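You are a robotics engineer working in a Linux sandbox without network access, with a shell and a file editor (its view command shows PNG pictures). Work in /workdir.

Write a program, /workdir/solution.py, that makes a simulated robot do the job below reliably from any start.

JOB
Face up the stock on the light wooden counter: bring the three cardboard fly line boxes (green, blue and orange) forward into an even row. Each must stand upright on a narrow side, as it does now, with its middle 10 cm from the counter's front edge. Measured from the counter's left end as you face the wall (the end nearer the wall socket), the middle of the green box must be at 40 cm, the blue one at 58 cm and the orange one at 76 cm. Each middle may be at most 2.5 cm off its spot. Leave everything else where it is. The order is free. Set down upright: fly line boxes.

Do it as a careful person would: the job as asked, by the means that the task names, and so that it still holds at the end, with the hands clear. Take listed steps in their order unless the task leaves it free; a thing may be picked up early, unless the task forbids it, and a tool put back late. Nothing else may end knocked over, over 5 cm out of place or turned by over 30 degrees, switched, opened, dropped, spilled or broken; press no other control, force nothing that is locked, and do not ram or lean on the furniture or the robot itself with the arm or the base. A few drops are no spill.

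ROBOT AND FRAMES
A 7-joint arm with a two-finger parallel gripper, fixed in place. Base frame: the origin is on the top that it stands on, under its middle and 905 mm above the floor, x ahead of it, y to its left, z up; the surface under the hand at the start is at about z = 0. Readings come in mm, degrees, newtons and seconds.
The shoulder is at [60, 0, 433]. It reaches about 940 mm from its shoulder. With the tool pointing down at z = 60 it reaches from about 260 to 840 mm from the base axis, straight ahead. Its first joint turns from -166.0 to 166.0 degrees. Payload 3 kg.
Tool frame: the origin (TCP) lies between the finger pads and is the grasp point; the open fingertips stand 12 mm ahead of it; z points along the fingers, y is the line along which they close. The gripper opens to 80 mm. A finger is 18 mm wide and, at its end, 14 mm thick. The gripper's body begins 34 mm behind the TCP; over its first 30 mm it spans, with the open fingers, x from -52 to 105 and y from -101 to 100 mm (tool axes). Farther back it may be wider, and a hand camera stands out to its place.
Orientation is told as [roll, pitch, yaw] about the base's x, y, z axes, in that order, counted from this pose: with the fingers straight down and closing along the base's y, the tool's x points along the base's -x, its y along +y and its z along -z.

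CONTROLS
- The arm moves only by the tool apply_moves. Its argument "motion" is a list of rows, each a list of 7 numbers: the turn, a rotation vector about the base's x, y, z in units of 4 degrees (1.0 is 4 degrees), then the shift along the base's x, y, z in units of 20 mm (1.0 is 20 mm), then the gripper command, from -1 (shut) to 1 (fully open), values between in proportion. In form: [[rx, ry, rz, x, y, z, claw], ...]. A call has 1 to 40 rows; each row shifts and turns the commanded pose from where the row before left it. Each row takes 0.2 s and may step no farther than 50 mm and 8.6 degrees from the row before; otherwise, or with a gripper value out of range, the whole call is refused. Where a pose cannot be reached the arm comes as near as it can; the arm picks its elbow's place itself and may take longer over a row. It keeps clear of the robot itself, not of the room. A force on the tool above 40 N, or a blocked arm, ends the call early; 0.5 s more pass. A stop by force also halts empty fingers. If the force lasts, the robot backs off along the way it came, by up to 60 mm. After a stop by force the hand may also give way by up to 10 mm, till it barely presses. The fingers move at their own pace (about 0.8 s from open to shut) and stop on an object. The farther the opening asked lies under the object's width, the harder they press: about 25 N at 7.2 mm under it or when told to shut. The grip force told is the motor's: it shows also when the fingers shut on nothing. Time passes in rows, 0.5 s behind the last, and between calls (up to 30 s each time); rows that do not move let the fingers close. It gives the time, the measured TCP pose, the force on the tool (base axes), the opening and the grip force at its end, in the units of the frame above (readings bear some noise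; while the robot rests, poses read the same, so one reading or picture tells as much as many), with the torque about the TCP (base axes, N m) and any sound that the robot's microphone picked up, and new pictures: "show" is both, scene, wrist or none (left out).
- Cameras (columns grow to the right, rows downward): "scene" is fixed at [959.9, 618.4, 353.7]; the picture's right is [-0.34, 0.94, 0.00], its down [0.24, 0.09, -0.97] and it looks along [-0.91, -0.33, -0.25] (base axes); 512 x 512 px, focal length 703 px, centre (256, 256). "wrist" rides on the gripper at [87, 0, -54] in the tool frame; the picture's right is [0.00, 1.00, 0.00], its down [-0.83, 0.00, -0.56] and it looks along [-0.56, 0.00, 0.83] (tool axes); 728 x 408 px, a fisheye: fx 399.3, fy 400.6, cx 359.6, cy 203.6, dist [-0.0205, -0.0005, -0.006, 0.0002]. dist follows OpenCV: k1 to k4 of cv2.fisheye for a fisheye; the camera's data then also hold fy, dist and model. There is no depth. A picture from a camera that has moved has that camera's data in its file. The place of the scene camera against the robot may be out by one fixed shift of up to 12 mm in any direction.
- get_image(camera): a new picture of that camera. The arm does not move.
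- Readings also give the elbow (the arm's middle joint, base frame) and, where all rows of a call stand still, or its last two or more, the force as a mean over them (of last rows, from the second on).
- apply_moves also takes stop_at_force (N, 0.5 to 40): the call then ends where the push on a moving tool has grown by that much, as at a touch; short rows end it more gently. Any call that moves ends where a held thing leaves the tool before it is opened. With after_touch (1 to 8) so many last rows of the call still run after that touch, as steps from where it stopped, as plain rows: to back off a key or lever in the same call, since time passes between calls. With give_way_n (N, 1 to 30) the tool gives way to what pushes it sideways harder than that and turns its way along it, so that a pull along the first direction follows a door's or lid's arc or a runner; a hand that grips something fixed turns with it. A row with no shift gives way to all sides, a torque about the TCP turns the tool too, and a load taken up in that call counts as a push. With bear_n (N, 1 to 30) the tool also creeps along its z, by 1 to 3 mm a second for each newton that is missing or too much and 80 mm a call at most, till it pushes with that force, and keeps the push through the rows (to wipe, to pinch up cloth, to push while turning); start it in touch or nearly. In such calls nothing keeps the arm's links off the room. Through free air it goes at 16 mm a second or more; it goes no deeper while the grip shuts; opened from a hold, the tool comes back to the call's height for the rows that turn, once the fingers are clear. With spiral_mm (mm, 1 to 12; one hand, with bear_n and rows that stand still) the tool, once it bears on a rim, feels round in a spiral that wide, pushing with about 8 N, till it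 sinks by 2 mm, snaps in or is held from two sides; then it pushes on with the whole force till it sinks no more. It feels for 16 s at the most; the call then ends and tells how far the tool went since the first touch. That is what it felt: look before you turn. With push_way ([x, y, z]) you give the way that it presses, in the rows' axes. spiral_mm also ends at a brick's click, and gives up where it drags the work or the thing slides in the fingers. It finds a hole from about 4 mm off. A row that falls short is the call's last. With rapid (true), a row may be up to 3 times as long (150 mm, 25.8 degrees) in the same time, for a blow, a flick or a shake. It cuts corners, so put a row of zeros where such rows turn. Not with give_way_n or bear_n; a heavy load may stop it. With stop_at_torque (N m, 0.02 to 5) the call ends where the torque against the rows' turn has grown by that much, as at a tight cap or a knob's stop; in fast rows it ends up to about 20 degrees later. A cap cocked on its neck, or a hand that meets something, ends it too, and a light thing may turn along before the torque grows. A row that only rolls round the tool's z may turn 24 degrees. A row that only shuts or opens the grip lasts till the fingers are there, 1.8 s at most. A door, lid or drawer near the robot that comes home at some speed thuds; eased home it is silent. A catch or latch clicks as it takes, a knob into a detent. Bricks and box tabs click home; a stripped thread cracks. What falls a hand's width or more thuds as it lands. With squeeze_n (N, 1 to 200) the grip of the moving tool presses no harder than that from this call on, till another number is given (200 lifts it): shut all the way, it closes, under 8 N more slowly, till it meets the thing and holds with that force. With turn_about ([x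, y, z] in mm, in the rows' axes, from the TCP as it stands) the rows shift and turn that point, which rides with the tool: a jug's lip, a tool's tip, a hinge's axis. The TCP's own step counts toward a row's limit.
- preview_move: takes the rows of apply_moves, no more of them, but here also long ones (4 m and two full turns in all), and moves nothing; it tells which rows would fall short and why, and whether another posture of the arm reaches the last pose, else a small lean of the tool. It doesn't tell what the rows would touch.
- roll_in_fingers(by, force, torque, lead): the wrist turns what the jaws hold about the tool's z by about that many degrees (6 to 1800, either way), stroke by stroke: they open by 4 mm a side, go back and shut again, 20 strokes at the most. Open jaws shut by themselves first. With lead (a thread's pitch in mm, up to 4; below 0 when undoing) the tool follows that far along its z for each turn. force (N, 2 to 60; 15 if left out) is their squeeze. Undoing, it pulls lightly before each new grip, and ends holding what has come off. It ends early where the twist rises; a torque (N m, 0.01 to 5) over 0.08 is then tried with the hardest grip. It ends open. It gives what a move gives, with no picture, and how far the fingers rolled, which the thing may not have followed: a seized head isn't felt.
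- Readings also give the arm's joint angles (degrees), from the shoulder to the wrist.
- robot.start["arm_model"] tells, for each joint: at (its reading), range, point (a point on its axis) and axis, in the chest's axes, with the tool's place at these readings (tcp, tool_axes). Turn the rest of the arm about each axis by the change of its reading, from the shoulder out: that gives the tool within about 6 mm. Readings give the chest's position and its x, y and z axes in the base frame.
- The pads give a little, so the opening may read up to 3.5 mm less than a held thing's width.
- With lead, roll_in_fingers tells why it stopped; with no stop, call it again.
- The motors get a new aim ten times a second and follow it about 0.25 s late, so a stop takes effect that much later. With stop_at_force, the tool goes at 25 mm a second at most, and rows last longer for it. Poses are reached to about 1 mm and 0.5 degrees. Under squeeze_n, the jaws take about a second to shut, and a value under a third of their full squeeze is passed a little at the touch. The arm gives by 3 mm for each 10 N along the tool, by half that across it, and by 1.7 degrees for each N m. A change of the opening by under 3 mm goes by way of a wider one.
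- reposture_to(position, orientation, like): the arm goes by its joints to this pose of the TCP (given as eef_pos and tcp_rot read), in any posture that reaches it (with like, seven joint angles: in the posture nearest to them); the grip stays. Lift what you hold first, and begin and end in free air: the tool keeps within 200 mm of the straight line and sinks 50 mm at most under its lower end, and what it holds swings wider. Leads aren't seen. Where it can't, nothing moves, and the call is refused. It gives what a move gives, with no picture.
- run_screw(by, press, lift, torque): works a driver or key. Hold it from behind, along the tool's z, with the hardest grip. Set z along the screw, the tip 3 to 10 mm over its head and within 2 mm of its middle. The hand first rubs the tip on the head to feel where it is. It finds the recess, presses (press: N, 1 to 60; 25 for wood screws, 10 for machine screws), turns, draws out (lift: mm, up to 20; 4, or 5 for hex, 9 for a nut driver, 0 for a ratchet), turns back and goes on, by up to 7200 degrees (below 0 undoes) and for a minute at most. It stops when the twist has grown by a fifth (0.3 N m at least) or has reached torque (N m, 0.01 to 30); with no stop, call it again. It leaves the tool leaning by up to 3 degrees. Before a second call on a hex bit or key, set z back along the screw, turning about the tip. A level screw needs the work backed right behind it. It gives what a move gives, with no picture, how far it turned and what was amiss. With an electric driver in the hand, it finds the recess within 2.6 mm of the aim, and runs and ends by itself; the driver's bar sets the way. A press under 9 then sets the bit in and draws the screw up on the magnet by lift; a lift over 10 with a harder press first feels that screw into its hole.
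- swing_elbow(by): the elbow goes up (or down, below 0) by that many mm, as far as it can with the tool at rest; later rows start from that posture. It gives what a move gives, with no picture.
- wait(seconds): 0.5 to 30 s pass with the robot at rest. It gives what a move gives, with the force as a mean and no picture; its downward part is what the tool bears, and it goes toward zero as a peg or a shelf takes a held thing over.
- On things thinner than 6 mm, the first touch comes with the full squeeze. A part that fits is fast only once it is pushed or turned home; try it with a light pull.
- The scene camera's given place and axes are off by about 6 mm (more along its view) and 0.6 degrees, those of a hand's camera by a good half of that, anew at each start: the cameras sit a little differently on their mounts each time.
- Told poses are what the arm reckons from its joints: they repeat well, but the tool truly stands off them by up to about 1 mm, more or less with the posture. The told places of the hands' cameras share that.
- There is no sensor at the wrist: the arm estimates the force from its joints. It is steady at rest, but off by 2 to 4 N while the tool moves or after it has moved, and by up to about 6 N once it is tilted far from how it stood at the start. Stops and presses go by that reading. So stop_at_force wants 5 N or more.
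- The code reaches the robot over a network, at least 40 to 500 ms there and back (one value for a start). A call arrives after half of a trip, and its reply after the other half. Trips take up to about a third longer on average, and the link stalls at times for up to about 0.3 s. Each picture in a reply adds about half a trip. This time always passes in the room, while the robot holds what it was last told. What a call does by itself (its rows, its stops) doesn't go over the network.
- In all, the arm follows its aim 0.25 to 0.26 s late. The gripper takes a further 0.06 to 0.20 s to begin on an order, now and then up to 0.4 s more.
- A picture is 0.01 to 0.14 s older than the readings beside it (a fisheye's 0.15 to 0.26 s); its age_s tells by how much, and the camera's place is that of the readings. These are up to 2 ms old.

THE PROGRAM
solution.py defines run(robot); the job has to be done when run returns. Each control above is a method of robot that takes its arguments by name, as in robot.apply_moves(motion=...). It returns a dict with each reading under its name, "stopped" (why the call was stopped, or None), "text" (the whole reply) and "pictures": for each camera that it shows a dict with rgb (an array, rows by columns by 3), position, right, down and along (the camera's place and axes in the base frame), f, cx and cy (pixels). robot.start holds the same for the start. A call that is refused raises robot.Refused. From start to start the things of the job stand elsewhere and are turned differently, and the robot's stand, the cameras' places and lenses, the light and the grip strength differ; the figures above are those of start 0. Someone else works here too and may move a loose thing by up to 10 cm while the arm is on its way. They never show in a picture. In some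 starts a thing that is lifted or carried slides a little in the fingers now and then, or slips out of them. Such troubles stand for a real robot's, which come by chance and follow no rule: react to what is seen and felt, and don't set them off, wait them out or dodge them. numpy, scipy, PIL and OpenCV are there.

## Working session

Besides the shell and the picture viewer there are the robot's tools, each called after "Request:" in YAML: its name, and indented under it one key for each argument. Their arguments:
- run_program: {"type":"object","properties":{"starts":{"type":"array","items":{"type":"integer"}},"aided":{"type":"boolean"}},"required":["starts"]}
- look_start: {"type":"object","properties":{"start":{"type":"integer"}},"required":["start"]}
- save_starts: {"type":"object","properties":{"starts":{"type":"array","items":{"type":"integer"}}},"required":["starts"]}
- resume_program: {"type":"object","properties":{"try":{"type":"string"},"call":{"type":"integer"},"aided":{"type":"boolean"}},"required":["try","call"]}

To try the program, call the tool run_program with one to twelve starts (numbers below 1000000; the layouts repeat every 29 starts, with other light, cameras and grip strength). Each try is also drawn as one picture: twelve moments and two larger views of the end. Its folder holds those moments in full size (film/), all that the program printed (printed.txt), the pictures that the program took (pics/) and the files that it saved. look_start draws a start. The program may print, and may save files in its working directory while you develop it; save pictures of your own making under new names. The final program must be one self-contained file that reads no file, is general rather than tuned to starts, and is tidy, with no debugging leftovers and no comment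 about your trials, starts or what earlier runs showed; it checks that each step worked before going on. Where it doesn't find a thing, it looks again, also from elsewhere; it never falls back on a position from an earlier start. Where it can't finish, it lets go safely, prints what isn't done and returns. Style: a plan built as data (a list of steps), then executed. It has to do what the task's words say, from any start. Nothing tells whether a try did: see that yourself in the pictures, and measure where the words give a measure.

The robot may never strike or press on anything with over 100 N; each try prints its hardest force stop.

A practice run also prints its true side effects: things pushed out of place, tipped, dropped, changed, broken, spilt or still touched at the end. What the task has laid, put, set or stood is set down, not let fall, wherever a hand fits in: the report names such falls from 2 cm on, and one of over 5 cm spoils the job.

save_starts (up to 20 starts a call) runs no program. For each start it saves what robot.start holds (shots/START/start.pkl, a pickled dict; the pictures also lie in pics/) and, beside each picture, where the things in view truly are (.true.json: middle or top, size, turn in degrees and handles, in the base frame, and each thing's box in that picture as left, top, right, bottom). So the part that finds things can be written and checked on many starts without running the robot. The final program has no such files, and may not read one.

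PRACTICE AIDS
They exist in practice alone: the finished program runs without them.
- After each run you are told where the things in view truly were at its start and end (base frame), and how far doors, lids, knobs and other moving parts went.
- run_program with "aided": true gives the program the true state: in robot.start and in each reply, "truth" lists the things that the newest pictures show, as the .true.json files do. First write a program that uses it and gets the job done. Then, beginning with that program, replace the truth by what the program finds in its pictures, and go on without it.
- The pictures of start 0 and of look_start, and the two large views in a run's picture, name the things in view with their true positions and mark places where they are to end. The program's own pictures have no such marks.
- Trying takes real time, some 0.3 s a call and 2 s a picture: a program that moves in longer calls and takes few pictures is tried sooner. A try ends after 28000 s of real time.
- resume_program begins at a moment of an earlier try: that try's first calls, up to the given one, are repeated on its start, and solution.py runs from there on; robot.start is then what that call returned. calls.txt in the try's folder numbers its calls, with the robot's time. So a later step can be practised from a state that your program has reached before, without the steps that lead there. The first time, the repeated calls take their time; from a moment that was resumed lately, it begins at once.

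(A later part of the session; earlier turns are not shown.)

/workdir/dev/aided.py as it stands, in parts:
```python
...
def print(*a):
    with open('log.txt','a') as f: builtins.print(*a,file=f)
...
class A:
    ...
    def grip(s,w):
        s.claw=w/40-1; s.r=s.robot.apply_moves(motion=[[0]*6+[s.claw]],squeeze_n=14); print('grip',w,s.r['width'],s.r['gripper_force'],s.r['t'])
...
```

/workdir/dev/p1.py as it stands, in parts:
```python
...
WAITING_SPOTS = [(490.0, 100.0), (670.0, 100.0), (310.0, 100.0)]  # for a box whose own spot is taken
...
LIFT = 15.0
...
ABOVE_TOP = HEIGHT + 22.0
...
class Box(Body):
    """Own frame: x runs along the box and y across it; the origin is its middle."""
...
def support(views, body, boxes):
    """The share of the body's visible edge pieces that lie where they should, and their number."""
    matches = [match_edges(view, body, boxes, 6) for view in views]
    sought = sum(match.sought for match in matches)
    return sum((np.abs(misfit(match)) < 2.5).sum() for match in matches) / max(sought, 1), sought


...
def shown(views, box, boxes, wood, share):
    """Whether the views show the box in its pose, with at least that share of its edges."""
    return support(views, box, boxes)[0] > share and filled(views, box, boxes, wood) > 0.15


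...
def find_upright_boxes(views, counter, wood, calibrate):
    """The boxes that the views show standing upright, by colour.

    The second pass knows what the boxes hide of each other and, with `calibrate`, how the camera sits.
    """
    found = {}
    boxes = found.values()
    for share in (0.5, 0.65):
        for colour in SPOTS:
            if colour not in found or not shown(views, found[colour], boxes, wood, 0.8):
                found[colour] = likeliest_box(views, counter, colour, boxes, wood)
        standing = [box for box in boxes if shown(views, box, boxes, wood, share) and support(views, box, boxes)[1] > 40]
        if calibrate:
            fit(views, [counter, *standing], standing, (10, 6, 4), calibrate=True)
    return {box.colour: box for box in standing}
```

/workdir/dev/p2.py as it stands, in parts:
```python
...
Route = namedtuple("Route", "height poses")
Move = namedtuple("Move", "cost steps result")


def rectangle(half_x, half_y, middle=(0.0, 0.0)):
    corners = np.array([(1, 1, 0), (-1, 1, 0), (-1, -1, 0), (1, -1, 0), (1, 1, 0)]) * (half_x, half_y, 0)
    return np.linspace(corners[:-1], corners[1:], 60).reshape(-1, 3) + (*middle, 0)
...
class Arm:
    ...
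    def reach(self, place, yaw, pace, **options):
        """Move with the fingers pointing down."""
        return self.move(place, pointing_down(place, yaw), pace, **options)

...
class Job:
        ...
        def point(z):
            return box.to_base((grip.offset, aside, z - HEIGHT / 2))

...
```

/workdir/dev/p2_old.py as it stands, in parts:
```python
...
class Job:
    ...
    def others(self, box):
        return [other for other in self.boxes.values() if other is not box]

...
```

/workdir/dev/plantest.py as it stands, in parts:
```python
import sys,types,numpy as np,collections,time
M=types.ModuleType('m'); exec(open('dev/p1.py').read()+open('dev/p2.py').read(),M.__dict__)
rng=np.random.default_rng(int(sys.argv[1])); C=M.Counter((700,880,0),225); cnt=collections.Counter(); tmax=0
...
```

```bash
cd /workdir && sed -n '471,$p' solution.py
```

```text
        for corner in (corner_at(x, lane, box.yaw), corner_at(spot_x, lane, yaw)):
            if min(np.linalg.norm(corner - poses[-1]), np.linalg.norm(corner - goal)) > 12:
                poses.append(corner)
        if is_free(shape, poses + [goal], others):
            return Route(min(LIFT, grip.depth + 3), poses[1:] + [goal])
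    return Route(HEIGHT + 2 * LIFT, [goal])


def plan_carry(counter, box, others, grip, spot):
    """The move that carries a box to a spot, or None."""
    route = choose_route(counter, box, grip, others, spot)
    if not route:
        return None
    *corners, goal = route.poses
    steps = [Step("approach", (box.colour,)), Step("grasp", (box.colour, grip)), Step("lift", (route.height,))]
    for corner in corners:
        steps += [Step("carry", (corner,)), Step("check_hold")]
    steps += [Step("carry", (goal,)), Step("set_down"), Step("withdraw"), Step("confirm", (box.colour, spot))]
    cost = 1000 * (route.height > LIFT) + 600 * (spot in WAITING_SPOTS) + 0.2 * abs(grip.offset) - grip.depth
    return Move(cost, steps, Box(box.colour, goal, goal[2]))


def plan_nudge(counter, box, others, way, aside):
    """The move that pushes a hemmed-in box along its length until its end can be gripped, or None."""
    pushed = box.shifted(way * NUDGE)
    poses, grip, spot = [box.pose[:3], pushed.pose[:3]], choose_grip(pushed, others), counter.to_own(pushed.place)[:2]
    fingers = rectangle(FINGER_WIDTH, FINGER_THICKNESS[NUDGE_DEPTH], (-way * (LENGTH / 2 + FINGER_WIDTH), aside))
    play = clearance(fingers, poses, others)
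    in_bounds = 45 < spot[1] < max(counter.to_own(box.place)[1], 250)
    if not (grip and play > 1 and in_bounds and is_free(FOOTPRINT, poses, others)):
        return None
    steps = [Step("approach", (box.colour,)), Step("nudge", (box.colour, way, aside)), Step("withdraw"),
             Step("confirm", (box.colour, spot))]
    return Move(300 + abs(grip.offset) - 10 * way - min(play, 5), steps, pushed)


def possible_moves(counter, box, others):
    """The moves that bring a box on; none if it stands square on its spot."""
    if miss(counter, box, SPOTS[box.colour]) <= GOOD_ENOUGH and abs(wrapped(counter.yaw - 90 - box.yaw)) <= 10:
        return []
    grip = choose_grip(box, others)
    if not grip:
        moves = [plan_nudge(counter, box, others, way, aside) for way in (1, -1) for aside in (0.0, 10.0, -10.0)]
    elif any(miss(counter, box, spot) < TOLERANCE for spot in WAITING_SPOTS):
        moves = [plan_carry(counter, box, others, grip, SPOTS[box.colour])]
    else:
        moves = [plan_carry(counter, box, others, grip, spot) for spot in (SPOTS[box.colour], *WAITING_SPOTS)]
    return [move for move in moves if move]


def make_plan(counter, boxes, failures):
    """The steps that bring to its spot every box that is not there yet, the easiest move first."""
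    boxes, plan = dict(boxes), []
    for _ in range(3 * len(boxes)):  # a box is pushed free, made to wait and placed, at the most
        moves = [move for box in boxes.values() for move in possible_moves(counter, box, all_but(box, boxes))]
        if not moves:
            break
        move = min(moves, key=lambda move: move.cost + 50 * failures[move.result.colour])
        plan += move.steps
        boxes[move.result.colour] = move.result
    return plan


# ---------------------------------------------------------------- the arm

class Arm:
    def __init__(self, robot):
        self.robot, self.reading = robot, robot.start
        self.claw = 1.0
        self.mount = np.zeros(6)

    @property
    def place(self):
        return np.array(self.reading["eef_pos"], float)

    @property
    def turn(self):
        return Rotation.from_euler("xyz", self.reading["tcp_rot"], degrees=True).as_matrix()

    @property
    def yaw(self):
        return self.reading["tcp_rot"][2]

    @property
    def holds_box(self):
        return abs(self.reading["width"] - THICKNESS) < 5

    def move(self, place, turn, pace=40.0, **options):
        """Go straight toward the pose, `pace` mm a row. Tells whether the hand got there."""
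        for _ in range(4):
            shift = place - self.place
            twist = Rotation.from_matrix(turn @ self.turn.T).as_rotvec(degrees=True)
            count = 1 + int(max(np.linalg.norm(shift) / pace, np.linalg.norm(twist) / min(7.0, pace / 3)))
            rows = [[*(twist / count / 4), *(shift / count / 20), self.claw]] * min(count, 39)
            self.reading = self.robot.apply_moves(motion=rows + [[0.0] * 6 + [self.claw]], **options)
            if self.reading["stopped"]:
                return False
            if np.linalg.norm(place - self.place) < 3 and np.abs(turn - self.turn).max() < 0.03:
                return True
        return False

    def reach(self, place, yaw, pace, **options):
        """Move with the fingers pointing down."""
        return self.move(place, pointing_down(place, yaw), pace, **options)

    def travel(self, place, turn):
        """Go to a pose in free air, by way of another posture if need be."""
        if abs(self.reading["joint angles"][2]) > 45:  # keep the elbow over the base, away from the stand
            self.reading = self.robot.swing_elbow(by=150)
        if not self.move(place, turn) and not self.reading["stopped"]:
            bearing = np.degrees(np.arctan2(place[1], place[0] - BASE_AXIS[0]))
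            roll, pitch, yaw = Rotation.from_matrix(turn).as_euler("xyz", degrees=True)
            self.reading = self.robot.reposture_to(
                position=[*place[:2], max(place[2], 300.0)], orientation=[roll, pitch, yaw],
                like=[bearing, 0, 0, 130, 0, 45, (bearing - yaw + 225) % 360 - 225])
            self.move(place, turn)
        if np.linalg.norm(place - self.place) > 10:
            raise Setback(f"the hand did not get to {np.round(place)}")

    def open_to(self, width):
        self.claw = float(np.clip(width / 40 - 1, -1, 1))
        self.reading = self.robot.apply_moves(motion=[[0.0] * 6 + [self.claw]] * 2, squeeze_n=SQUEEZE)

    def look(self):
        picture = self.robot.get_image(camera="wrist")["pictures"]["wrist"]
        return View(picture, self.mount, self.place, self.turn @ TOOL_DOWN, self.reading["width"])


def pointing_down(place, yaw):
    """The hand's turn at a place: straight down, or leaning outward as far as the reach needs."""
    outward = (place - BASE_AXIS) * (1, 1, 0)
    radius = np.linalg.norm(outward)
    lean = np.clip((radius - FAR) / REACH_PER_DEGREE, 0.0, MOST_LEAN)
    return Rotation.from_rotvec(np.cross(outward / radius, UP) * lean, degrees=True).as_matrix() @ turned(yaw)


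# ---------------------------------------------------------------- the steps

Hold = namedtuple("Hold", "box grip level")


class Job:
    """What is known of the counter and the boxes, and the actions that steps can name."""

    HEADINGS = (18, 45, 0, 70)
    # Where to look for boxes from: the place in the counter's frame, the turn and the lean.
    STATIONS = [((450, 250, 400), -90, 22), ((680, 250, 400), -90, 22), ((740, 220, 500), -180, 15),
                ((580, 160, 420), -90, 22), ((580, 320, 420), -90, 25), ((430, 150, 380), -90, 22),
                ((690, 130, 420), -90, 22)]

    def __init__(self, robot):
        self.arm = Arm(robot)
        self.counter = self.wood = self.hold = self.busy_with = None
        self.survey, self.boxes = [], {}
        self.failures = dict.fromkeys(SPOTS, 0)
        self.bumps = dict.fromkeys(SPOTS, 0)

    def execute(self, plan):
        for step in plan:
            getattr(self, step.action)(*step.args)

    def look_from(self, counter, place, yaw, lean):
        self.arm.travel(counter.to_base(place), turned(counter.yaw + yaw, lean))
        return self.arm.look()

    def track(self, view, box, held=False):
        """Refit a box to one picture. Gives how far it moved: infinite if gone, None if out of sight."""
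        boxes, before = self.boxes.values(), box.place
        if support([view], box, boxes)[1] < 10:
            return None
        seen = refitted(view, box, boxes, held)
        if not shown([view], seen, boxes, self.wood, 0.5):
            return np.inf
        box.pose = seen.pose
        return np.linalg.norm(box.place - before)

    def watch_others(self, view, box):
        for other in all_but(box, self.boxes):
            if contradicts(view, other, self.boxes.values()):
                raise Setback(f"the {other.colour} box is no longer where it was")

    def sight(self, box, leeway=10):
        """Look at a box from above and correct its pose; it and the others must not have moved."""
        view = self.arm.look()
        moved = self.track(view, box)
        if moved is None or moved > leeway:
            raise Setback(f"the {box.colour} box is not where it was expected")
        self.watch_others(view, box)

    def find_counter(self):
        if self.counter:
            return
        arm = self.arm
        arm.move(np.array([*arm.place[:2], max(arm.place[2], 380.0)]), arm.turn)
        for heading in self.HEADINGS:
            arm.travel(BASE_AXIS + 340 * direction(heading) + 500 * UP, turned(heading, 8))
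            views = [arm.look()]
            edge = find_front_edge(views[0], heading)
            if not edge:
                continue
            along, front = edge
            arm.travel(560 * direction(along) + (front - 220) * direction(along + 90) + 500 * UP, turned(along))
            views.append(arm.look())
            counter = find_left_end(views[1], along, front)
            if not counter:
                continue
            views.append(self.look_from(counter, (440, 140, 350), -180, 0))
            fit(views, [counter], [], (24, 12, 6, 4), calibrate=True)
            if min(support([view], counter, [])[0] for view in views[1:]) > 0.7:
                self.counter, self.wood, self.survey = counter, wood_colour(views, counter), views
                return
            arm.mount[:] = 0
        raise Setback("the counter's front edge and left end were not found")

    def find_boxes(self):
        """Find the boxes anew, from as many places as it takes."""
        survey, self.survey, self.busy_with = self.survey, [], None
        views, self.boxes = survey + [self.look_from(self.counter, *self.STATIONS[0])], {}
        for station in self.STATIONS[1:]:
            views.append(self.look_from(self.counter, *station))
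            known = {**self.boxes, **find_upright_boxes(views, self.counter, self.wood, bool(survey))}.values()
            self.boxes = {box.colour: box for box in known if not contradicts(views[-1], box, known)}
            if len(self.boxes) == len(SPOTS):
                break
            views, survey = views[-2:], []
        for box in self.boxes.values():
            box.pose[2] = self.counter.yaw - 90 + wrapped(box.yaw - self.counter.yaw + 90)

    def approach(self, colour):
        box, self.busy_with = self.boxes[colour], colour
        self.arm.travel(within(box.place, NEAR) + HOVER * UP, pointing_down(box.place, box.yaw))
        self.sight(box)

    def grasp(self, colour, grip):
        arm, box = self.arm, self.boxes[colour]
        aside = (0.0, 2.5, -2.5)[self.bumps[colour] % 3]

        def point(z):
            return box.to_base((grip.offset, aside, z - HEIGHT / 2))

        play = finger_play(box, all_but(box, self.boxes), grip)
        if play < 1:
            raise Setback(f"there is no room for the fingers beside the {colour} box")
        arm.open_to(THICKNESS + 2 * play)
        if not arm.reach(point(ABOVE_TOP), box.yaw, pace=20):
            raise Setback(f"the hand did not get over the {colour} box")
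        self.sight(box)
        arm.reach(point(ABOVE_TOP - 5), box.yaw, pace=5)
        if not arm.reach(point(HEIGHT - grip.depth), box.yaw, pace=5, stop_at_force=8):
            self.bumps[colour] += 1
            raise Setback(f"the fingers did not get down beside the {colour} box")
        arm.open_to(0)
        self.hold = Hold(box, grip, arm.place[2])
        if not arm.holds_box:
            raise Setback(f"the fingers did not close on the {colour} box")
        self.track(arm.look(), box, held=True)

    def nudge(self, colour, way, aside):
        """Push a box along its length with the shut fingers."""
        arm, box = self.arm, self.boxes[colour]
        low, touch = HEIGHT - NUDGE_DEPTH, -(LENGTH + FINGER_WIDTH) / 2
        arm.open_to(0)
        for advance, z in ((-8, ABOVE_TOP), (-8, low), (NUDGE, low), (NUDGE - 8, low)):
            place = box.to_base((way * (touch + advance), aside, z - HEIGHT / 2))
            if not arm.reach(place, box.yaw, pace=5, stop_at_force=12):
                raise Setback(f"the hand was held up while pushing the {colour} box")
        self.boxes[colour] = box.shifted(way * NUDGE)

    def shift_held(self, place, yaw, pace):
        """Move the hand, and with it the held box."""
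        arm, box = self.arm, self.hold.box
        in_hand = (box.place - arm.place) @ turned(arm.yaw)
        arrived = arm.reach(place, yaw, pace)
        box.pose[[0, 1, 3]], box.pose[2] = arm.place + turned(arm.yaw) @ in_hand, yaw
        if not arm.holds_box:
            raise Setback(f"the {box.colour} box slipped out of the fingers")
        if not arrived:
            raise Setback(f"the hand was held up with the {box.colour} box")

    def lift(self, height):
        self.shift_held(self.arm.place + height * UP, self.arm.yaw, pace=8)

    def carry(self, pose):
        place = np.array([*pose[:2], self.arm.place[2]]) + self.hold.grip.offset * direction(pose[2])
        self.shift_held(place, pose[2], pace=16)

    def check_hold(self):
        box, view = self.hold.box, self.arm.look()
        self.watch_others(view, box)
        if (self.track(view, box, held=True) or 0) > 6:
            raise Setback(f"the {box.colour} box slid in the fingers")

    def set_down(self):
        """Lower what is held until the counter bears it, and open the fingers."""
        arm = self.arm
        if self.hold and arm.reading["width"] > 10:
            box, grip, level = self.hold
            place, yaw = np.array([*arm.place[:2], level - 4]), arm.yaw
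            for force in (6, 8):
                arm.reach(place, yaw, pace=3, stop_at_force=force)
                if arm.place[2] < level + 3:
                    break
            box.pose[3:] = HEIGHT / 2, 0
            arm.open_to(THICKNESS + 2 * max(finger_play(box, all_but(box, self.boxes), grip), 3))
        self.hold = None

    def withdraw(self):
        """Rise straight out from among the boxes, then open the hand."""
        arm = self.arm
        if arm.place[2] < ABOVE_TOP:
            arm.move(np.array([*arm.place[:2], ABOVE_TOP + 3]), arm.turn, pace=12)
        if arm.place[2] < ABOVE_TOP - 6:
            raise Setback("the hand did not come clear of the boxes")
        if arm.place[2] < HOVER - 5:
            arm.move(within(arm.place, NEAR) + HOVER * UP, arm.turn, pace=20)
        arm.claw = 1.0

    def confirm(self, colour, spot):
        self.sight(self.boxes[colour], TOLERANCE)
        if miss(self.counter, self.boxes[colour], spot) > GOOD_ENOUGH:
            raise Setback(f"the {colour} box stands off its spot")

    def report(self):
        for colour, spot in SPOTS.items():
            if colour not in self.boxes:
                print(f"Not done: the {colour} box was not found standing on the counter.")
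                continue
            off = miss(self.counter, self.boxes[colour], spot)
            print(f"{'Done' if off <= TOLERANCE else 'Not done'}: the {colour} box stands {off:.0f} mm from its spot.")


TAKE_STOCK = [Step("set_down"), Step("withdraw"), Step("find_counter"), Step("find_boxes")]
ROUNDS = 12


def run(robot):
    job = Job(robot)
    for rounds_left in range(ROUNDS, -1, -1):
        try:
            job.execute(TAKE_STOCK)
            plan = make_plan(job.counter, job.boxes, job.failures)
            if not plan or not rounds_left:
                break
            job.execute(plan)
        except (Setback, robot.Refused) as trouble:
            print(f"Setback: {trouble}.")
            if job.busy_with:
                job.failures[job.busy_with] += 1
    job.report()
```

```bash
cd /workdir && cp solution.py dev/solution_before_tidy.py && python3 - <<'EOF'
import re
p1=open('dev/p1.py').read(); p2=open('dev/p2.py').read()
def sub(t,a,b):
    assert t.count(a)==1,(a,t.count(a))
    return t.replace(a,b)
p1=sub(p1,"""        standing = [box for box in boxes if shown(views, box, boxes, wood, share) and support(views, box, boxes)[1] > 40]
""","""        standing = [box for box in boxes
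                    if shown(views, box, boxes, wood, share) and support(views, box, boxes)[1] > 40]
""")
p2=sub(p2,"""Move = namedtuple("Move", "cost steps result")
""","""Move = namedtuple("Move", "cost steps result")

# What a move costs beyond a plain carry: pushing a box, making it wait, lifting it over the others.
NUDGE_COST, WAITING_COST, OVERHEAD_COST = 300, 600, 1000
""")
p2=sub(p2,"""    cost = 1000 * (route.height > LIFT) + 600 * (spot in WAITING_SPOTS) + 0.2 * abs(grip.offset) - grip.depth
    return Move(cost, steps, Box(box.colour, goal, goal[2]))
""","""    cost = OVERHEAD_COST * (route.height > LIFT) + WAITING_COST * (spot in WAITING_SPOTS)
    return Move(cost + 0.2 * abs(grip.offset) - grip.depth, steps, Box(box.colour, goal, goal[2]))
""")
p2=sub(p2,"Move(300 + abs(grip.offset)","Move(NUDGE_COST + abs(grip.offset)")
p2=sub(p2,"""        arm.reach(point(ABOVE_TOP - 5), box.yaw, pace=5)
""","""        arm.reach(point(ABOVE_TOP - 5), box.yaw, pace=5)  # take up the correction while still above the top
""")
p2=sub(p2,'''"""Rise straight out from among the boxes, then open the hand."""''','''"""Rise straight out from among the boxes; only the move after that opens the hand fully."""''')
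open('dev/p1.py','w').write(p1); open('dev/p2.py','w').write(p2)
EOF
cat dev/p1.py dev/p2.py > solution.py && diff dev/solution_before_tidy.py solution.py; awk 'length>120{print FILENAME": "FNR}' solution.py; python3 -c "import ast;ast.parse(open('solution.py').read())"; python3 -m pyflakes solution.py 2>&1 | head; grep -n "open(\|truth\|pickle" solution.py; ls runs | tail -5
```

```text
380c380,381
<         standing = [box for box in boxes if shown(views, box, boxes, wood, share) and support(views, box, boxes)[1] > 40]
---
>         standing = [box for box in boxes
>                     if shown(views, box, boxes, wood, share) and support(views, box, boxes)[1] > 40]
392a394,396
> # What a move costs beyond a plain carry: pushing a box, making it wait, lifting it over the others.
> NUDGE_COST, WAITING_COST, OVERHEAD_COST = 300, 600, 1000
> 
489,490c493,494
<     cost = 1000 * (route.height > LIFT) + 600 * (spot in WAITING_SPOTS) + 0.2 * abs(grip.offset) - grip.depth
<     return Move(cost, steps, Box(box.colour, goal, goal[2]))
---
>     cost = OVERHEAD_COST * (route.height > LIFT) + WAITING_COST * (spot in WAITING_SPOTS)
>     return Move(cost + 0.2 * abs(grip.offset) - grip.depth, steps, Box(box.colour, goal, goal[2]))
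504c508
<     return Move(300 + abs(grip.offset) - 10 * way - min(play, 5), steps, pushed)
---
>     return Move(NUDGE_COST + abs(grip.offset) - 10 * way - min(play, 5), steps, pushed)
718c722
<         arm.reach(point(ABOVE_TOP - 5), box.yaw, pace=5)
---
>         arm.reach(point(ABOVE_TOP - 5), box.yaw, pace=5)  # take up the correction while still above the top
778c782
<         """Rise straight out from among the boxes, then open the hand."""
---
>         """Rise straight out from among the boxes; only the move after that opens the hand fully."""
python3.13: No module named pyflakes
019_start1044
019_start1069
019_start1073
020_start1023
021_start1023
```

Request:
run_program:
  starts: [2900,2901,2902,2903,2904,2905,2906,2907,2908,2909,2910,2911]

```text
start 2900: the program ran to its end; ended at 171 s after 110 calls; force stops 0; side effects: none; picture: runs/022_start2900/film.png
truly, at the start (base frame, mm): WF 5 fly line box middle [256.0, 198.0, 63.0], turned 135.0 degrees; WF 6 fly line box middle [428.0, 346.0, 63.0], turned 135.0 degrees; WF 7 fly line box middle [518.0, 467.0, 63.0], turned 135.0 degrees
truly, at the end (base frame, mm): WF 5 fly line box middle [200.0, 309.0, 63.0], turned 135.0 degrees; rigging counter top [325.0, 170.0, 0.0], turned 135.0 degrees; WF 6 fly line box middle [332.0, 430.0, 63.0], turned 135.0 degrees; WF 7 fly line box middle [453.0, 563.0, 63.0], turned 135.0 degrees; streamer fly middle [375.0, 157.0, 5.0], turned -119.0 degrees; streamer fly middle [386.0, 117.0, 5.0], turned -131.0 degrees; streamer fly middle [397.0, 78.0, 5.0], turned -143.0 degrees
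truly, parts that move: first chuck thumbscrew turns from 0 (shut) to 3600 (open) degrees: 0 at the start, 0 to 0 on the way, 0 at the end; third chuck thumbscrew turns from 0 (shut) to 3600 (open) degrees: -0 at the start, -0 to -0 on the way, -0 at the end; third thumbscrew shank slides from 0 (shut) to 10 (open) mm: -0 at the start, -0 to -0 on the way, -0 at the end; turner chuck turns from 0 (shut) to 360 (open) degrees: 0 at the start, 0 to 0 on the way, 0 at the end; second chuck thumbscrew turns from 0 (shut) to 3600 (open) degrees: -0 at the start, -0 to -0 on the way, -0 at the end; rod turner switch slides from 0 (shut) to 16 (open) mm: -0 at the start, -0 to -0 on the way, -0 at the end
Setback: the green box slid in the fingers.
Setback: the orange box slid in the fingers.
Done: the green box stands 0 mm from its spot.
Done: the blue box stands 9 mm from its spot.
Done: the orange box stands 1 mm from its spot.

start 2901: the program ran to its end; ended at 136 s after 91 calls; force stops 0; side effects: none; picture: runs/022_start2901/film.png
truly, at the start (base frame, mm): WF 5 fly line box middle [353.0, 276.0, 63.0], turned 135.0 degrees; rigging counter top [361.0, 205.0, 0.0], turned 135.0 degrees; WF 6 fly line box middle [444.0, 334.0, 63.0], turned 135.0 degrees; WF 7 fly line box middle [479.0, 540.0, 63.0], turned 135.0 degrees; streamer fly middle [415.0, 196.0, 5.0], turned -119.0 degrees; streamer fly middle [426.0, 157.0, 5.0], turned -131.0 degrees; streamer fly middle [436.0, 118.0, 5.0], turned -143.0 degrees
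truly, at the end (base frame, mm): WF 5 fly line box middle [233.0, 345.0, 63.0], turned 135.0 degrees; rigging counter top [361.0, 205.0, 0.0], turned 135.0 degrees; WF 6 fly line box middle [360.0, 471.0, 63.0], turned 135.0 degrees; WF 7 fly line box middle [489.0, 601.0, 63.0], turned 135.0 degrees; streamer fly middle [415.0, 196.0, 5.0], turned -119.0 degrees; streamer fly middle [426.0, 157.0, 5.0], turned -131.0 degrees; streamer fly middle [436.0, 118.0, 5.0], turned -143.0 degrees
truly, parts that move: first chuck thumbscrew turns from 0 (shut) to 3600 (open) degrees: 0 at the start, 0 to 0 on the way, 0 at the end; third chuck thumbscrew turns from 0 (shut) to 3600 (open) degrees: -0 at the start, -0 to -0 on the way, -0 at the end; turner chuck turns from 0 (shut) to 360 (open) degrees: 0 at the start, 0 to 0 on the way, 0 at the end; third thumbscrew shank slides from 0 (shut) to 10 (open) mm: -0 at the start, -0 to -0 on the way, -0 at the end
Setback: the blue box slid in the fingers.
Done: the green box stands 1 mm from its spot.
Done: the blue box stands 2 mm from its spot.
Done: the orange box stands 2 mm from its spot.

start 2902: the program ran to its end; ended at 132 s after 87 calls; force stops 0; side effects: none; picture: runs/022_start2902/film.png
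truly, at the start (base frame, mm): WF 5 fly line box middle [490.0, 254.0, 63.0], turned 135.0 degrees; rigging counter top [431.0, 205.0, 0.0], turned 135.0 degrees; WF 6 fly line box middle [541.0, 419.0, 63.0], turned 135.0 degrees; WF 7 fly line box middle [537.0, 567.0, 63.0], turned 135.0 degrees; streamer fly middle [438.0, 149.0, 5.0], turned -119.0 degrees; streamer fly middle [449.0, 110.0, 5.0], turned -131.0 degrees; streamer fly middle [460.0, 70.0, 5.0], turned -143.0 degrees
truly, at the end (base frame, mm): WF 5 fly line box middle [304.0, 346.0, 63.0], turned 135.0 degrees; rigging counter top [431.0, 205.0, 0.0], turned 135.0 degrees; WF 6 fly line box middle [431.0, 473.0, 63.0], turned 135.0 degrees; WF 7 fly line box middle [559.0, 600.0, 63.0], turned 135.0 degrees; streamer fly middle [438.0, 149.0, 5.0], turned -119.0 degrees; streamer fly middle [449.0, 110.0, 5.0], turned -131.0 degrees; notched rod rest middle [681.0, 186.0, 58.0], turned 135.0 degrees; felt dauber middle [681.0, 384.0, 27.0], turned 135.0 degrees
truly, parts that move: spray bottle trigger turns from 0 (shut) to 20 (open) degrees: -0 at the start, -0 to -0 on the way, -0 at the end; first chuck thumbscrew turns from 0 (shut) to 3600 (open) degrees: 0 at the start, 0 to 0 on the way, 0 at the end; third chuck thumbscrew turns from 0 (shut) to 3600 (open) degrees: -0 at the start, -0 to -0 on the way, -0 at the end; third thumbscrew shank slides from 0 (shut) to 10 (open) mm: -0 at the start, -0 to -0 on the way, -0 at the end; turner chuck turns from 0 (shut) to 360 (open) degrees: 0 at the start, 0 to 0 on the way, 0 at the end
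Setback: the orange box slid in the fingers.
Done: the green box stands 0 mm from its spot.
Done: the blue box stands 1 mm from its spot.
Done: the orange box stands 2 mm from its spot.

start 2903: the program ran to its end; ended at 98 s after 67 calls; force stops 0; side effects: none; picture: runs/022_start2903/film.png
truly, at the start (base frame, mm): WF 5 fly line box middle [334.0, 192.0, 63.0], turned 135.0 degrees; rigging counter top [396.0, 170.0, 0.0], turned 135.0 degrees; WF 6 fly line box middle [549.0, 310.0, 63.0], turned 135.0 degrees; WF 7 fly line box middle [499.0, 577.0, 63.0], turned 135.0 degrees; streamer fly middle [449.0, 9.0, 5.0], turned -155.0 degrees; streamer fly middle [438.0, 49.0, 5.0], turned -143.0 degrees; tippet spool middle [532.0, -56.0, 6.0], turned -138.0 degrees; tippet spool middle [583.0, 0.0, 6.0], turned -121.0 degrees; streamer fly middle [427.0, 88.0, 5.0], turned -131.0 degrees; tippet spool middle [482.0, -112.0, 6.0], turned -155.0 degrees; streamer fly middle [416.0, 127.0, 5.0], turned -119.0 degrees; tippet spool middle [633.0, 56.0, 6.0], turned -104.0 degrees; spray bottle trigger middle [266.0, -255.0, 225.0], turned to -0.0 degrees (shut 0.0, open 20.0); notched rod rest middle [659.0, 164.0, 58.0], turned 135.0 degrees; spray bottle middle [276.0, -290.0, 135.0], turned -75.0 degrees; ferrule wax tin middle [694.0, 270.0, 8.0], turned -135.0 degrees
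truly, at the end (base frame, mm): WF 5 fly line box middle [269.0, 309.0, 63.0], turned 135.0 degrees; rigging counter top [396.0, 170.0, 0.0], turned 135.0 degrees; WF 6 fly line box middle [398.0, 436.0, 63.0], turned 135.0 degrees; WF 7 fly line box middle [525.0, 563.0, 63.0], turned 135.0 degrees; streamer fly middle [416.0, 127.0, 5.0], turned -119.0 degrees; streamer fly middle [427.0, 88.0, 5.0], turned -131.0 degrees; notched rod rest middle [659.0, 164.0, 58.0], turned 135.0 degrees; streamer fly middle [438.0, 49.0, 5.0], turned -143.0 degrees
truly, parts that move: spray bottle trigger turns from 0 (shut) to 20 (open) degrees: -0 at the start, -0 to -0 on the way, -0 at the end; first chuck thumbscrew turns from 0 (shut) to 3600 (open) degrees: 0 at the start, 0 to 0 on the way, 0 at the end; third chuck thumbscrew turns from 0 (shut) to 3600 (open) degrees: -0 at the start, -0 to -0 on the way, -0 at the end; turner chuck turns from 0 (shut) to 360 (open) degrees: 0 at the start, 0 to 0 on the way, 0 at the end; third thumbscrew shank slides from 0 (shut) to 10 (open) mm: -0 at the start, -0 to -0 on the way, -0 at the end
Done: the green box stands 2 mm from its spot.
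Done: the blue box stands 1 mm from its spot.
Done: the orange box stands 0 mm from its spot.

start 2904: the program ran to its end; ended at 170 s after 108 calls; force stops 0; side effects: none; picture: runs/022_start2904/film.png
truly, at the start (base frame, mm): WF 5 fly line box middle [380.0, -48.0, 63.0], turned 90.0 degrees; rigging counter top [400.0, -110.0, 0.0], turned 90.0 degrees; WF 6 fly line box middle [538.0, -70.0, 63.0], turned 90.0 degrees; WF 7 fly line box middle [794.0, 29.0, 63.0], turned 90.0 degrees; streamer fly middle [357.0, -190.0, 5.0], turned -176.0 degrees; streamer fly middle [337.0, -225.0, 5.0], turned 172.0 degrees; streamer fly middle [377.0, -154.0, 5.0], turned -164.0 degrees; streamer fly middle [317.0, -261.0, 5.0], turned 160.0 degrees; notched rod rest middle [575.0, -300.0, 58.0], turned 90.0 degrees; tippet spool middle [405.0, -362.0, 6.0], turned -166.0 degrees; tippet spool middle [480.0, -358.0, 6.0], turned -149.0 degrees; tippet spool middle [330.0, -366.0, 6.0], turned 177.0 degrees; tippet spool middle [255.0, -370.0, 6.0], turned 160.0 degrees; ferrule wax tin middle [675.0, -250.0, 8.0], turned -180.0 degrees; felt dauber middle [715.0, -160.0, 27.0], turned 90.0 degrees; rod turner plug middle [780.0, -438.0, 175.0], turned -180.0 degrees
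truly, at the end (base frame, mm): WF 5 fly line box middle [407.0, 77.0, 63.0], turned 90.0 degrees; rigging counter top [400.0, -110.0, 0.0], turned 90.0 degrees; WF 6 fly line box middle [585.0, 78.0, 63.0], turned 90.0 degrees; WF 7 fly line box middle [768.0, 78.0, 63.0], turned 90.0 degrees; streamer fly middle [377.0, -154.0, 5.0], turned -164.0 degrees; streamer fly middle [357.0, -190.0, 5.0], turned -176.0 degrees; notched rod rest middle [575.0, -300.0, 58.0], turned 90.0 degrees
truly, parts that move: spray bottle trigger turns from 0 (shut) to 20 (open) degrees: -0 at the start, -0 to -0 on the way, -0 at the end; first chuck thumbscrew turns from 0 (shut) to 3600 (open) degrees: 0 at the start, 0 to 0 on the way, 0 at the end; third chuck thumbscrew turns from 0 (shut) to 3600 (open) degrees: -0 at the start, -0 to -0 on the way, -0 at the end; third thumbscrew shank slides from 0 (shut) to 10 (open) mm: -0 at the start, -0 to -0 on the way, -0 at the end; turner chuck turns from 0 (shut) to 360 (open) degrees: 0 at the start, 0 to 0 on the way, 0 at the end; rod turner switch slides from 0 (shut) to 16 (open) mm: -0 at the start, -0 to -0 on the way, -0 at the end; second chuck thumbscrew turns from 0 (shut) to 3600 (open) degrees: -0 at the start, -0 to -0 on the way, -0 at the end
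Setback: the green box slid in the fingers.
Setback: the blue box slid in the fingers.
Done: the green box stands 1 mm from its spot.
Done: the blue box stands 2 mm from its spot.
Done: the orange box stands 2 mm from its spot.

start 2905: the program ran to its end; ended at 104 s after 68 calls; force stops 0; side effects: none; picture: runs/022_start2905/film.png
truly, at the start (base frame, mm): WF 5 fly line box middle [416.0, 272.0, 63.0], turned 135.0 degrees; rigging counter top [396.0, 240.0, 0.0], turned 135.0 degrees; WF 6 fly line box middle [512.0, 369.0, 63.0], turned 135.0 degrees; WF 7 fly line box middle [604.0, 546.0, 63.0], turned 135.0 degrees
truly, at the end (base frame, mm): WF 5 fly line box middle [268.0, 381.0, 63.0], turned 135.0 degrees; rigging counter top [396.0, 240.0, 0.0], turned 135.0 degrees; WF 6 fly line box middle [395.0, 508.0, 63.0], turned 135.0 degrees; WF 7 fly line box middle [522.0, 636.0, 63.0], turned 135.0 degrees; felt dauber middle [600.0, 374.0, 27.0], turned 135.0 degrees; notched rod rest middle [600.0, 176.0, 58.0], turned 135.0 degrees; ferrule wax tin middle [636.0, 282.0, 8.0], turned -135.0 degrees; streamer fly middle [357.0, 139.0, 5.0], turned -119.0 degrees
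truly, parts that move: spray bottle trigger turns from 0 (shut) to 20 (open) degrees: -0 at the start, -0 to -0 on the way, -0 at the end; first chuck thumbscrew turns from 0 (shut) to 3600 (open) degrees: 0 at the start, 0 to 0 on the way, 0 at the end; third chuck thumbscrew turns from 0 (shut) to 3600 (open) degrees: -0 at the start, -0 to -0 on the way, -0 at the end; third thumbscrew shank slides from 0 (shut) to 10 (open) mm: -0 at the start, -0 to -0 on the way, -0 at the end; turner chuck turns from 0 (shut) to 360 (open) degrees: 0 at the start, 0 to 0 on the way, 0 at the end; second chuck thumbscrew turns from 0 (shut) to 3600 (open) degrees: -0 at the start, -0 to -0 on the way, -0 at the end; rod turner switch slides from 0 (shut) to 16 (open) mm: -0 at the start, -0 to -0 on the way, -0 at the end
Done: the green box stands 3 mm from its spot.
Done: the blue box stands 2 mm from its spot.
Done: the orange box stands 2 mm from its spot.

start 2906: the program ran to its end; ended at 149 s after 99 calls; force stops 0; side effects: none; picture: runs/022_start2906/film.png
truly, at the start (base frame, mm): WF 5 fly line box middle [395.0, 218.0, 63.0], turned 135.0 degrees; rigging counter top [361.0, 134.0, 0.0], turned 135.0 degrees; WF 6 fly line box middle [448.0, 243.0, 63.0], turned 135.0 degrees; WF 7 fly line box middle [554.0, 412.0, 63.0], turned 135.0 degrees
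truly, at the end (base frame, mm): WF 5 fly line box middle [234.0, 275.0, 63.0], turned 135.0 degrees; rigging counter top [361.0, 134.0, 0.0], turned 135.0 degrees; WF 6 fly line box middle [360.0, 403.0, 63.0], turned 135.0 degrees; WF 7 fly line box middle [490.0, 531.0, 63.0], turned 135.0 degrees; streamer fly middle [396.0, 107.0, 5.0], turned -119.0 degrees; streamer fly middle [407.0, 68.0, 5.0], turned -131.0 degrees; streamer fly middle [418.0, 29.0, 5.0], turned -143.0 degrees; notched rod rest middle [639.0, 144.0, 58.0], turned 135.0 degrees
truly, parts that move: first chuck thumbscrew turns from 0 (shut) to 3600 (open) degrees: 0 at the start, 0 to 0 on the way, 0 at the end; third chuck thumbscrew turns from 0 (shut) to 3600 (open) degrees: -0 at the start, -0 to -0 on the way, -0 at the end; turner chuck turns from 0 (shut) to 360 (open) degrees: 0 at the start, 0 to 0 on the way, 0 at the end; third thumbscrew shank slides from 0 (shut) to 10 (open) mm: -0 at the start, -0 to -0 on the way, -0 at the end; second chuck thumbscrew turns from 0 (shut) to 3600 (open) degrees: -0 at the start, -0 to -0 on the way, -0 at the end; rod turner switch slides from 0 (shut) to 16 (open) mm: -0 at the start, -0 to -0 on the way, -0 at the end
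Setback: the green box slid in the fingers.
Done: the green box stands 2 mm from its spot.
Done: the blue box stands 2 mm from its spot.
Done: the orange box stands 1 mm from its spot.

start 2907: the program ran to its end; ended at 110 s after 67 calls; force stops 0; side effects: none; picture: runs/022_start2907/film.png
truly, at the start (base frame, mm): WF 5 fly line box middle [426.0, 227.0, 63.0], turned 135.0 degrees; rigging counter top [396.0, 170.0, 0.0], turned 135.0 degrees; WF 6 fly line box middle [530.0, 301.0, 63.0], turned 135.0 degrees; WF 7 fly line box middle [622.0, 512.0, 63.0], turned 135.0 degrees; streamer fly middle [409.0, 120.0, 5.0], turned -119.0 degrees; felt dauber middle [652.0, 355.0, 27.0], turned 135.0 degrees; streamer fly middle [420.0, 81.0, 5.0], turned -131.0 degrees; notched rod rest middle [652.0, 157.0, 58.0], turned 135.0 degrees; ferrule wax tin middle [687.0, 263.0, 8.0], turned -135.0 degrees; streamer fly middle [431.0, 42.0, 5.0], turned -143.0 degrees
truly, at the end (base frame, mm): WF 5 fly line box middle [269.0, 311.0, 63.0], turned 135.0 degrees; rigging counter top [396.0, 170.0, 0.0], turned 135.0 degrees; WF 6 fly line box middle [396.0, 437.0, 63.0], turned 135.0 degrees; WF 7 fly line box middle [523.0, 564.0, 63.0], turned 135.0 degrees; streamer fly middle [409.0, 120.0, 5.0], turned -119.0 degrees; streamer fly middle [420.0, 81.0, 5.0], turned -131.0 degrees; notched rod rest middle [652.0, 157.0, 58.0], turned 135.0 degrees; felt dauber middle [652.0, 355.0, 27.0], turned 135.0 degrees
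truly, parts that move: first chuck thumbscrew turns from 0 (shut) to 3600 (open) degrees: 0 at the start, 0 to 0 on the way, 0 at the end; third chuck thumbscrew turns from 0 (shut) to 3600 (open) degrees: -0 at the start, -0 to -0 on the way, -0 at the end; turner chuck turns from 0 (shut) to 360 (open) degrees: 0 at the start, 0 to 0 on the way, 0 at the end; third thumbscrew shank slides from 0 (shut) to 10 (open) mm: -0 at the start, -0 to -0 on the way, -0 at the end; rod turner switch slides from 0 (shut) to 16 (open) mm: -0 at the start, -0 to -0 on the way, -0 at the end; second chuck thumbscrew turns from 0 (shut) to 3600 (open) degrees: -0 at the start, -0 to -0 on the way, -0 at the end
Done: the green box stands 1 mm from its spot.
Done: the blue box stands 1 mm from its spot.
Done: the orange box stands 1 mm from its spot.

start 2908: the program ran to its end; ended at 106 s after 69 calls; force stops 0; side effects: none; picture: runs/022_start2908/film.png
truly, at the start (base frame, mm): WF 5 fly line box middle [371.0, 236.0, 63.0], turned 135.0 degrees; WF 6 fly line box middle [527.0, 388.0, 63.0], turned 135.0 degrees; WF 7 fly line box middle [627.0, 545.0, 63.0], turned 135.0 degrees; streamer fly middle [453.0, 164.0, 5.0], turned -119.0 degrees; streamer fly middle [464.0, 125.0, 5.0], turned -131.0 degrees; notched rod rest middle [696.0, 201.0, 58.0], turned 135.0 degrees; streamer fly middle [475.0, 85.0, 5.0], turned -143.0 degrees; streamer fly middle [485.0, 46.0, 5.0], turned -155.0 degrees; tippet spool middle [670.0, 93.0, 6.0], turned -104.0 degrees; tippet spool middle [619.0, 37.0, 6.0], turned -121.0 degrees; ferrule wax tin middle [731.0, 307.0, 8.0], turned -135.0 degrees; felt dauber middle [696.0, 399.0, 27.0], turned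 135.0 degrees; tippet spool middle [569.0, -19.0, 6.0], turned -138.0 degrees; rod turner plug middle [897.0, 206.0, 175.0], turned -135.0 degrees; tippet spool middle [519.0, -75.0, 6.0], turned -155.0 degrees
truly, at the end (base frame, mm): WF 5 fly line box middle [267.0, 310.0, 63.0], turned 135.0 degrees; rigging counter top [396.0, 170.0, 0.0], turned 135.0 degrees; WF 6 fly line box middle [396.0, 436.0, 63.0], turned 135.0 degrees; WF 7 fly line box middle [523.0, 564.0, 63.0], turned 135.0 degrees; streamer fly middle [453.0, 164.0, 5.0], turned -119.0 degrees; streamer fly middle [464.0, 125.0, 5.0], turned -131.0 degrees; streamer fly middle [475.0, 85.0, 5.0], turned -143.0 degrees
truly, parts that move: first chuck thumbscrew turns from 0 (shut) to 3600 (open) degrees: 0 at the start, 0 to 0 on the way, 0 at the end; third chuck thumbscrew turns from 0 (shut) to 3600 (open) degrees: -0 at the start, -0 to -0 on the way, -0 at the end; third thumbscrew shank slides from 0 (shut) to 10 (open) mm: -0 at the start, -0 to -0 on the way, -0 at the end; turner chuck turns from 0 (shut) to 360 (open) degrees: 0 at the start, 0 to 0 on the way, 0 at the end; rod turner switch slides from 0 (shut) to 16 (open) mm: -0 at the start, -0 to -0 on the way, -0 at the end; second chuck thumbscrew turns from 0 (shut) to 3600 (open) degrees: -0 at the start, -0 to -0 on the way, -0 at the end
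Done: the green box stands 1 mm from its spot.
Done: the blue box stands 1 mm from its spot.
Done: the orange box stands 3 mm from its spot.

start 2909: the program ran to its end; ended at 119 s after 88 calls; force stops 0; side effects: none; picture: runs/022_start2909/film.png
truly, at the start (base frame, mm): WF 5 fly line box middle [379.0, 273.0, 63.0], turned 135.0 degrees; rigging counter top [361.0, 205.0, 0.0], turned 135.0 degrees; WF 6 fly line box middle [513.0, 407.0, 63.0], turned 135.0 degrees; WF 7 fly line box middle [603.0, 583.0, 63.0], turned 135.0 degrees; notched rod rest middle [615.0, 191.0, 58.0], turned 135.0 degrees; tippet spool middle [589.0, 83.0, 6.0], turned -104.0 degrees; tippet spool middle [539.0, 27.0, 6.0], turned -121.0 degrees; tippet spool middle [489.0, -29.0, 6.0], turned -138.0 degrees; streamer fly middle [394.0, 75.0, 5.0], turned -143.0 degrees; streamer fly middle [405.0, 36.0, 5.0], turned -155.0 degrees; streamer fly middle [383.0, 115.0, 5.0], turned -131.0 degrees; streamer fly middle [372.0, 154.0, 5.0], turned -119.0 degrees; tippet spool middle [438.0, -85.0, 6.0], turned -155.0 degrees; ferrule wax tin middle [651.0, 297.0, 8.0], turned -135.0 degrees; rod turner plug middle [861.0, 242.0, 175.0], turned -135.0 degrees; felt dauber middle [615.0, 389.0, 27.0], turned 135.0 degrees
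truly, at the end (base frame, mm): WF 5 fly line box middle [235.0, 347.0, 63.0], turned 135.0 degrees; rigging counter top [361.0, 205.0, 0.0], turned 135.0 degrees; WF 6 fly line box middle [362.0, 473.0, 63.0], turned 135.0 degrees; WF 7 fly line box middle [490.0, 600.0, 63.0], turned 135.0 degrees; streamer fly middle [372.0, 154.0, 5.0], turned -119.0 degrees; streamer fly middle [383.0, 115.0, 5.0], turned -131.0 degrees; notched rod rest middle [615.0, 191.0, 58.0], turned 135.0 degrees; felt dauber middle [615.0, 389.0, 27.0], turned 135.0 degrees
truly, parts that move: first chuck thumbscrew turns from 0 (shut) to 3600 (open) degrees: 0 at the start, 0 to 0 on the way, 0 at the end; third chuck thumbscrew turns from 0 (shut) to 3600 (open) degrees: -0 at the start, -0 to -0 on the way, -0 at the end; third thumbscrew shank slides from 0 (shut) to 10 (open) mm: -0 at the start, -0 to -0 on the way, -0 at the end; turner chuck turns from 0 (shut) to 360 (open) degrees: 0 at the start, 0 to 0 on the way, 0 at the end; rod turner switch slides from 0 (shut) to 16 (open) mm: -0 at the start, -0 to -0 on the way, -0 at the end; second chuck thumbscrew turns from 0 (shut) to 3600 (open) degrees: -0 at the start, -0 to -0 on the way, -0 at the end
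Setback: the orange box slid in the fingers.
Done: the green box stands 1 mm from its spot.
Done: the blue box stands 0 mm from its spot.
Done: the orange box stands 1 mm from its spot.

start 2910: the program ran to its end; ended at 101 s after 69 calls; force stops 0; side effects: none; picture: runs/022_start2910/film.png
truly, at the start (base frame, mm): WF 5 fly line box middle [442.0, 186.0, 63.0], turned 135.0 degrees; rigging counter top [396.0, 170.0, 0.0], turned 135.0 degrees; WF 6 fly line box middle [478.0, 297.0, 63.0], turned 135.0 degrees; WF 7 fly line box middle [551.0, 426.0, 63.0], turned 135.0 degrees; felt dauber middle [601.0, 304.0, 27.0], turned 135.0 degrees; ferrule wax tin middle [636.0, 212.0, 8.0], turned -135.0 degrees; notched rod rest middle [601.0, 106.0, 58.0], turned 135.0 degrees; streamer fly middle [358.0, 69.0, 5.0], turned -119.0 degrees; streamer fly middle [369.0, 30.0, 5.0], turned -131.0 degrees; streamer fly middle [380.0, -9.0, 5.0], turned -143.0 degrees; tippet spool middle [575.0, -2.0, 6.0], turned -104.0 degrees; streamer fly middle [391.0, -49.0, 5.0], turned -155.0 degrees
truly, at the end (base frame, mm): WF 5 fly line box middle [269.0, 309.0, 63.0], turned 135.0 degrees; rigging counter top [396.0, 170.0, 0.0], turned 135.0 degrees; WF 6 fly line box middle [396.0, 437.0, 63.0], turned 135.0 degrees; WF 7 fly line box middle [523.0, 565.0, 63.0], turned 135.0 degrees; felt dauber middle [601.0, 304.0, 27.0], turned 135.0 degrees; notched rod rest middle [601.0, 106.0, 58.0], turned 135.0 degrees; ferrule wax tin middle [636.0, 212.0, 8.0], turned -135.0 degrees; streamer fly middle [358.0, 69.0, 5.0], turned -119.0 degrees
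truly, parts that move: first chuck thumbscrew turns from 0 (shut) to 3600 (open) degrees: 0 at the start, 0 to 0 on the way, 0 at the end; third chuck thumbscrew turns from 0 (shut) to 3600 (open) degrees: -0 at the start, -0 to -0 on the way, -0 at the end; third thumbscrew shank slides from 0 (shut) to 10 (open) mm: -0 at the start, -0 to -0 on the way, -0 at the end; turner chuck turns from 0 (shut) to 360 (open) degrees: 0 at the start, 0 to 0 on the way, 0 at the end; second chuck thumbscrew turns from 0 (shut) to 3600 (open) degrees: -0 at the start, -0 to -0 on the way, -0 at the end; rod turner switch slides from 0 (shut) to 16 (open) mm: -0 at the start, -0 to -0 on the way, -0 at the end
Done: the green box stands 2 mm from its spot.
Done: the blue box stands 2 mm from its spot.
Done: the orange box stands 1 mm from its spot.

start 2911: the program ran to its end; ended at 177 s after 108 calls; force stops 0; side effects: none; picture: runs/022_start2911/film.png
truly, at the start (base frame, mm): WF 5 fly line box middle [392.0, 317.0, 63.0], turned 135.0 degrees; rigging counter top [396.0, 240.0, 0.0], turned 135.0 degrees; WF 6 fly line box middle [519.0, 351.0, 63.0], turned 135.0 degrees; WF 7 fly line box middle [490.0, 600.0, 63.0], turned 135.0 degrees; streamer fly middle [446.0, 77.0, 5.0], turned -155.0 degrees; streamer fly middle [435.0, 116.0, 5.0], turned -143.0 degrees; tippet spool middle [530.0, 12.0, 6.0], turned -138.0 degrees; tippet spool middle [580.0, 68.0, 6.0], turned -121.0 degrees; streamer fly middle [424.0, 156.0, 5.0], turned -131.0 degrees; tippet spool middle [479.0, -44.0, 6.0], turned -155.0 degrees; streamer fly middle [413.0, 195.0, 5.0], turned -119.0 degrees; tippet spool middle [630.0, 124.0, 6.0], turned -104.0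 degrees; notched rod rest middle [656.0, 232.0, 58.0], turned 135.0 degrees; spray bottle trigger middle [266.0, -184.0, 225.0], turned to -0.0 degrees (shut 0.0, open 20.0); spray bottle middle [276.0, -219.0, 135.0], turned -75.0 degrees; ferrule wax tin middle [692.0, 338.0, 8.0], turned -135.0 degrees
truly, at the end (base frame, mm): WF 5 fly line box middle [270.0, 378.0, 63.0], turned 135.0 degrees; rigging counter top [396.0, 240.0, 0.0], turned 135.0 degrees; WF 6 fly line box middle [398.0, 505.0, 63.0], turned 135.0 degrees; WF 7 fly line box middle [524.0, 634.0, 63.0], turned 135.0 degrees; streamer fly middle [413.0, 195.0, 5.0], turned -119.0 degrees; streamer fly middle [424.0, 156.0, 5.0], turned -131.0 degrees; notched rod rest middle [656.0, 232.0, 58.0], turned 135.0 degrees; streamer fly middle [435.0, 116.0, 5.0], turned -143.0 degrees
truly, parts that move: spray bottle trigger turns from 0 (shut) to 20 (open) degrees: -0 at the start, -0 to -0 on the way, -0 at the end; first chuck thumbscrew turns from 0 (shut) to 3600 (open) degrees: 0 at the start, 0 to 0 on the way, 0 at the end; third chuck thumbscrew turns from 0 (shut) to 3600 (open) degrees: -0 at the start, -0 to -0 on the way, -0 at the end; third thumbscrew shank slides from 0 (shut) to 10 (open) mm: -0 at the start, -0 to -0 on the way, -0 at the end; turner chuck turns from 0 (shut) to 360 (open) degrees: 0 at the start, 0 to 0 on the way, 0 at the end
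Setback: the blue box slid in the fingers.
Setback: the orange box slid in the fingers.
Done: the green box stands 1 mm from its spot.
Done: the blue box stands 2 mm from its spot.
Done: the orange box stands 2 mm from its spot.
```

```bash
cd /workdir && ls runs/022_start2900 && cat > dev/check.py <<'EOF'
import numpy as np, sys
OFF={135:[(-127.3,141.4),(0,268.7),(127.3,396.0)],90:[(10,190),(190,190),(370,190)]}
for line in sys.stdin:
    v=[float(x) for x in line.split()]
    if not v: continue
    s,yaw,top=int(v[0]),int(v[1]),np.array(v[2:4]); e=np.array(v[4:]).reshape(3,2)
    print(s,np.round(np.linalg.norm(e-top-np.array(OFF[yaw]),axis=1),1))
EOF
python3 dev/check.py <<'EOF'
2900 135 325 170 200 309 332 430 453 563
2901 135 361 205 233 345 360 471 489 601
2902 135 431 205 304 346 431 473 559 600
2903 135 396 170 269 309 398 436 525 563
2904 90 400 -110 407 77 585 78 768 78
2905 135 396 240 268 381 395 508 522 636
2906 135 361 134 234 275 360 403 490 531
2907 135 396 170 269 311 396 437 523 564
2908 135 396 170 267 310 396 436 523 564
2909 135 361 205 235 347 362 473 490 600
2910 135 396 170 269 309 396 437 523 565
2911 135 396 240 270 378 398 505 524 634
EOF
```

```text
calls.txt
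film
film.png
pics
printed.txt
solution.py
2900 [ 3.3 11.2  3.1]
2901 [1.6 2.9 0.7]
2902 [0.5 0.7 1.2]
2903 [2.4 3.4 3.4]
2904 [4.2 5.4 2.8]
2905 [0.8 1.2 1.3]
2906 [0.5 1.  2. ]
2907 [0.5 1.7 2. ]
2908 [2.2 2.7 2. ]
2909 [1.4 1.2 2. ]
2910 [2.4 1.7 1. ]
2911 [3.6 4.2 2.1]
```

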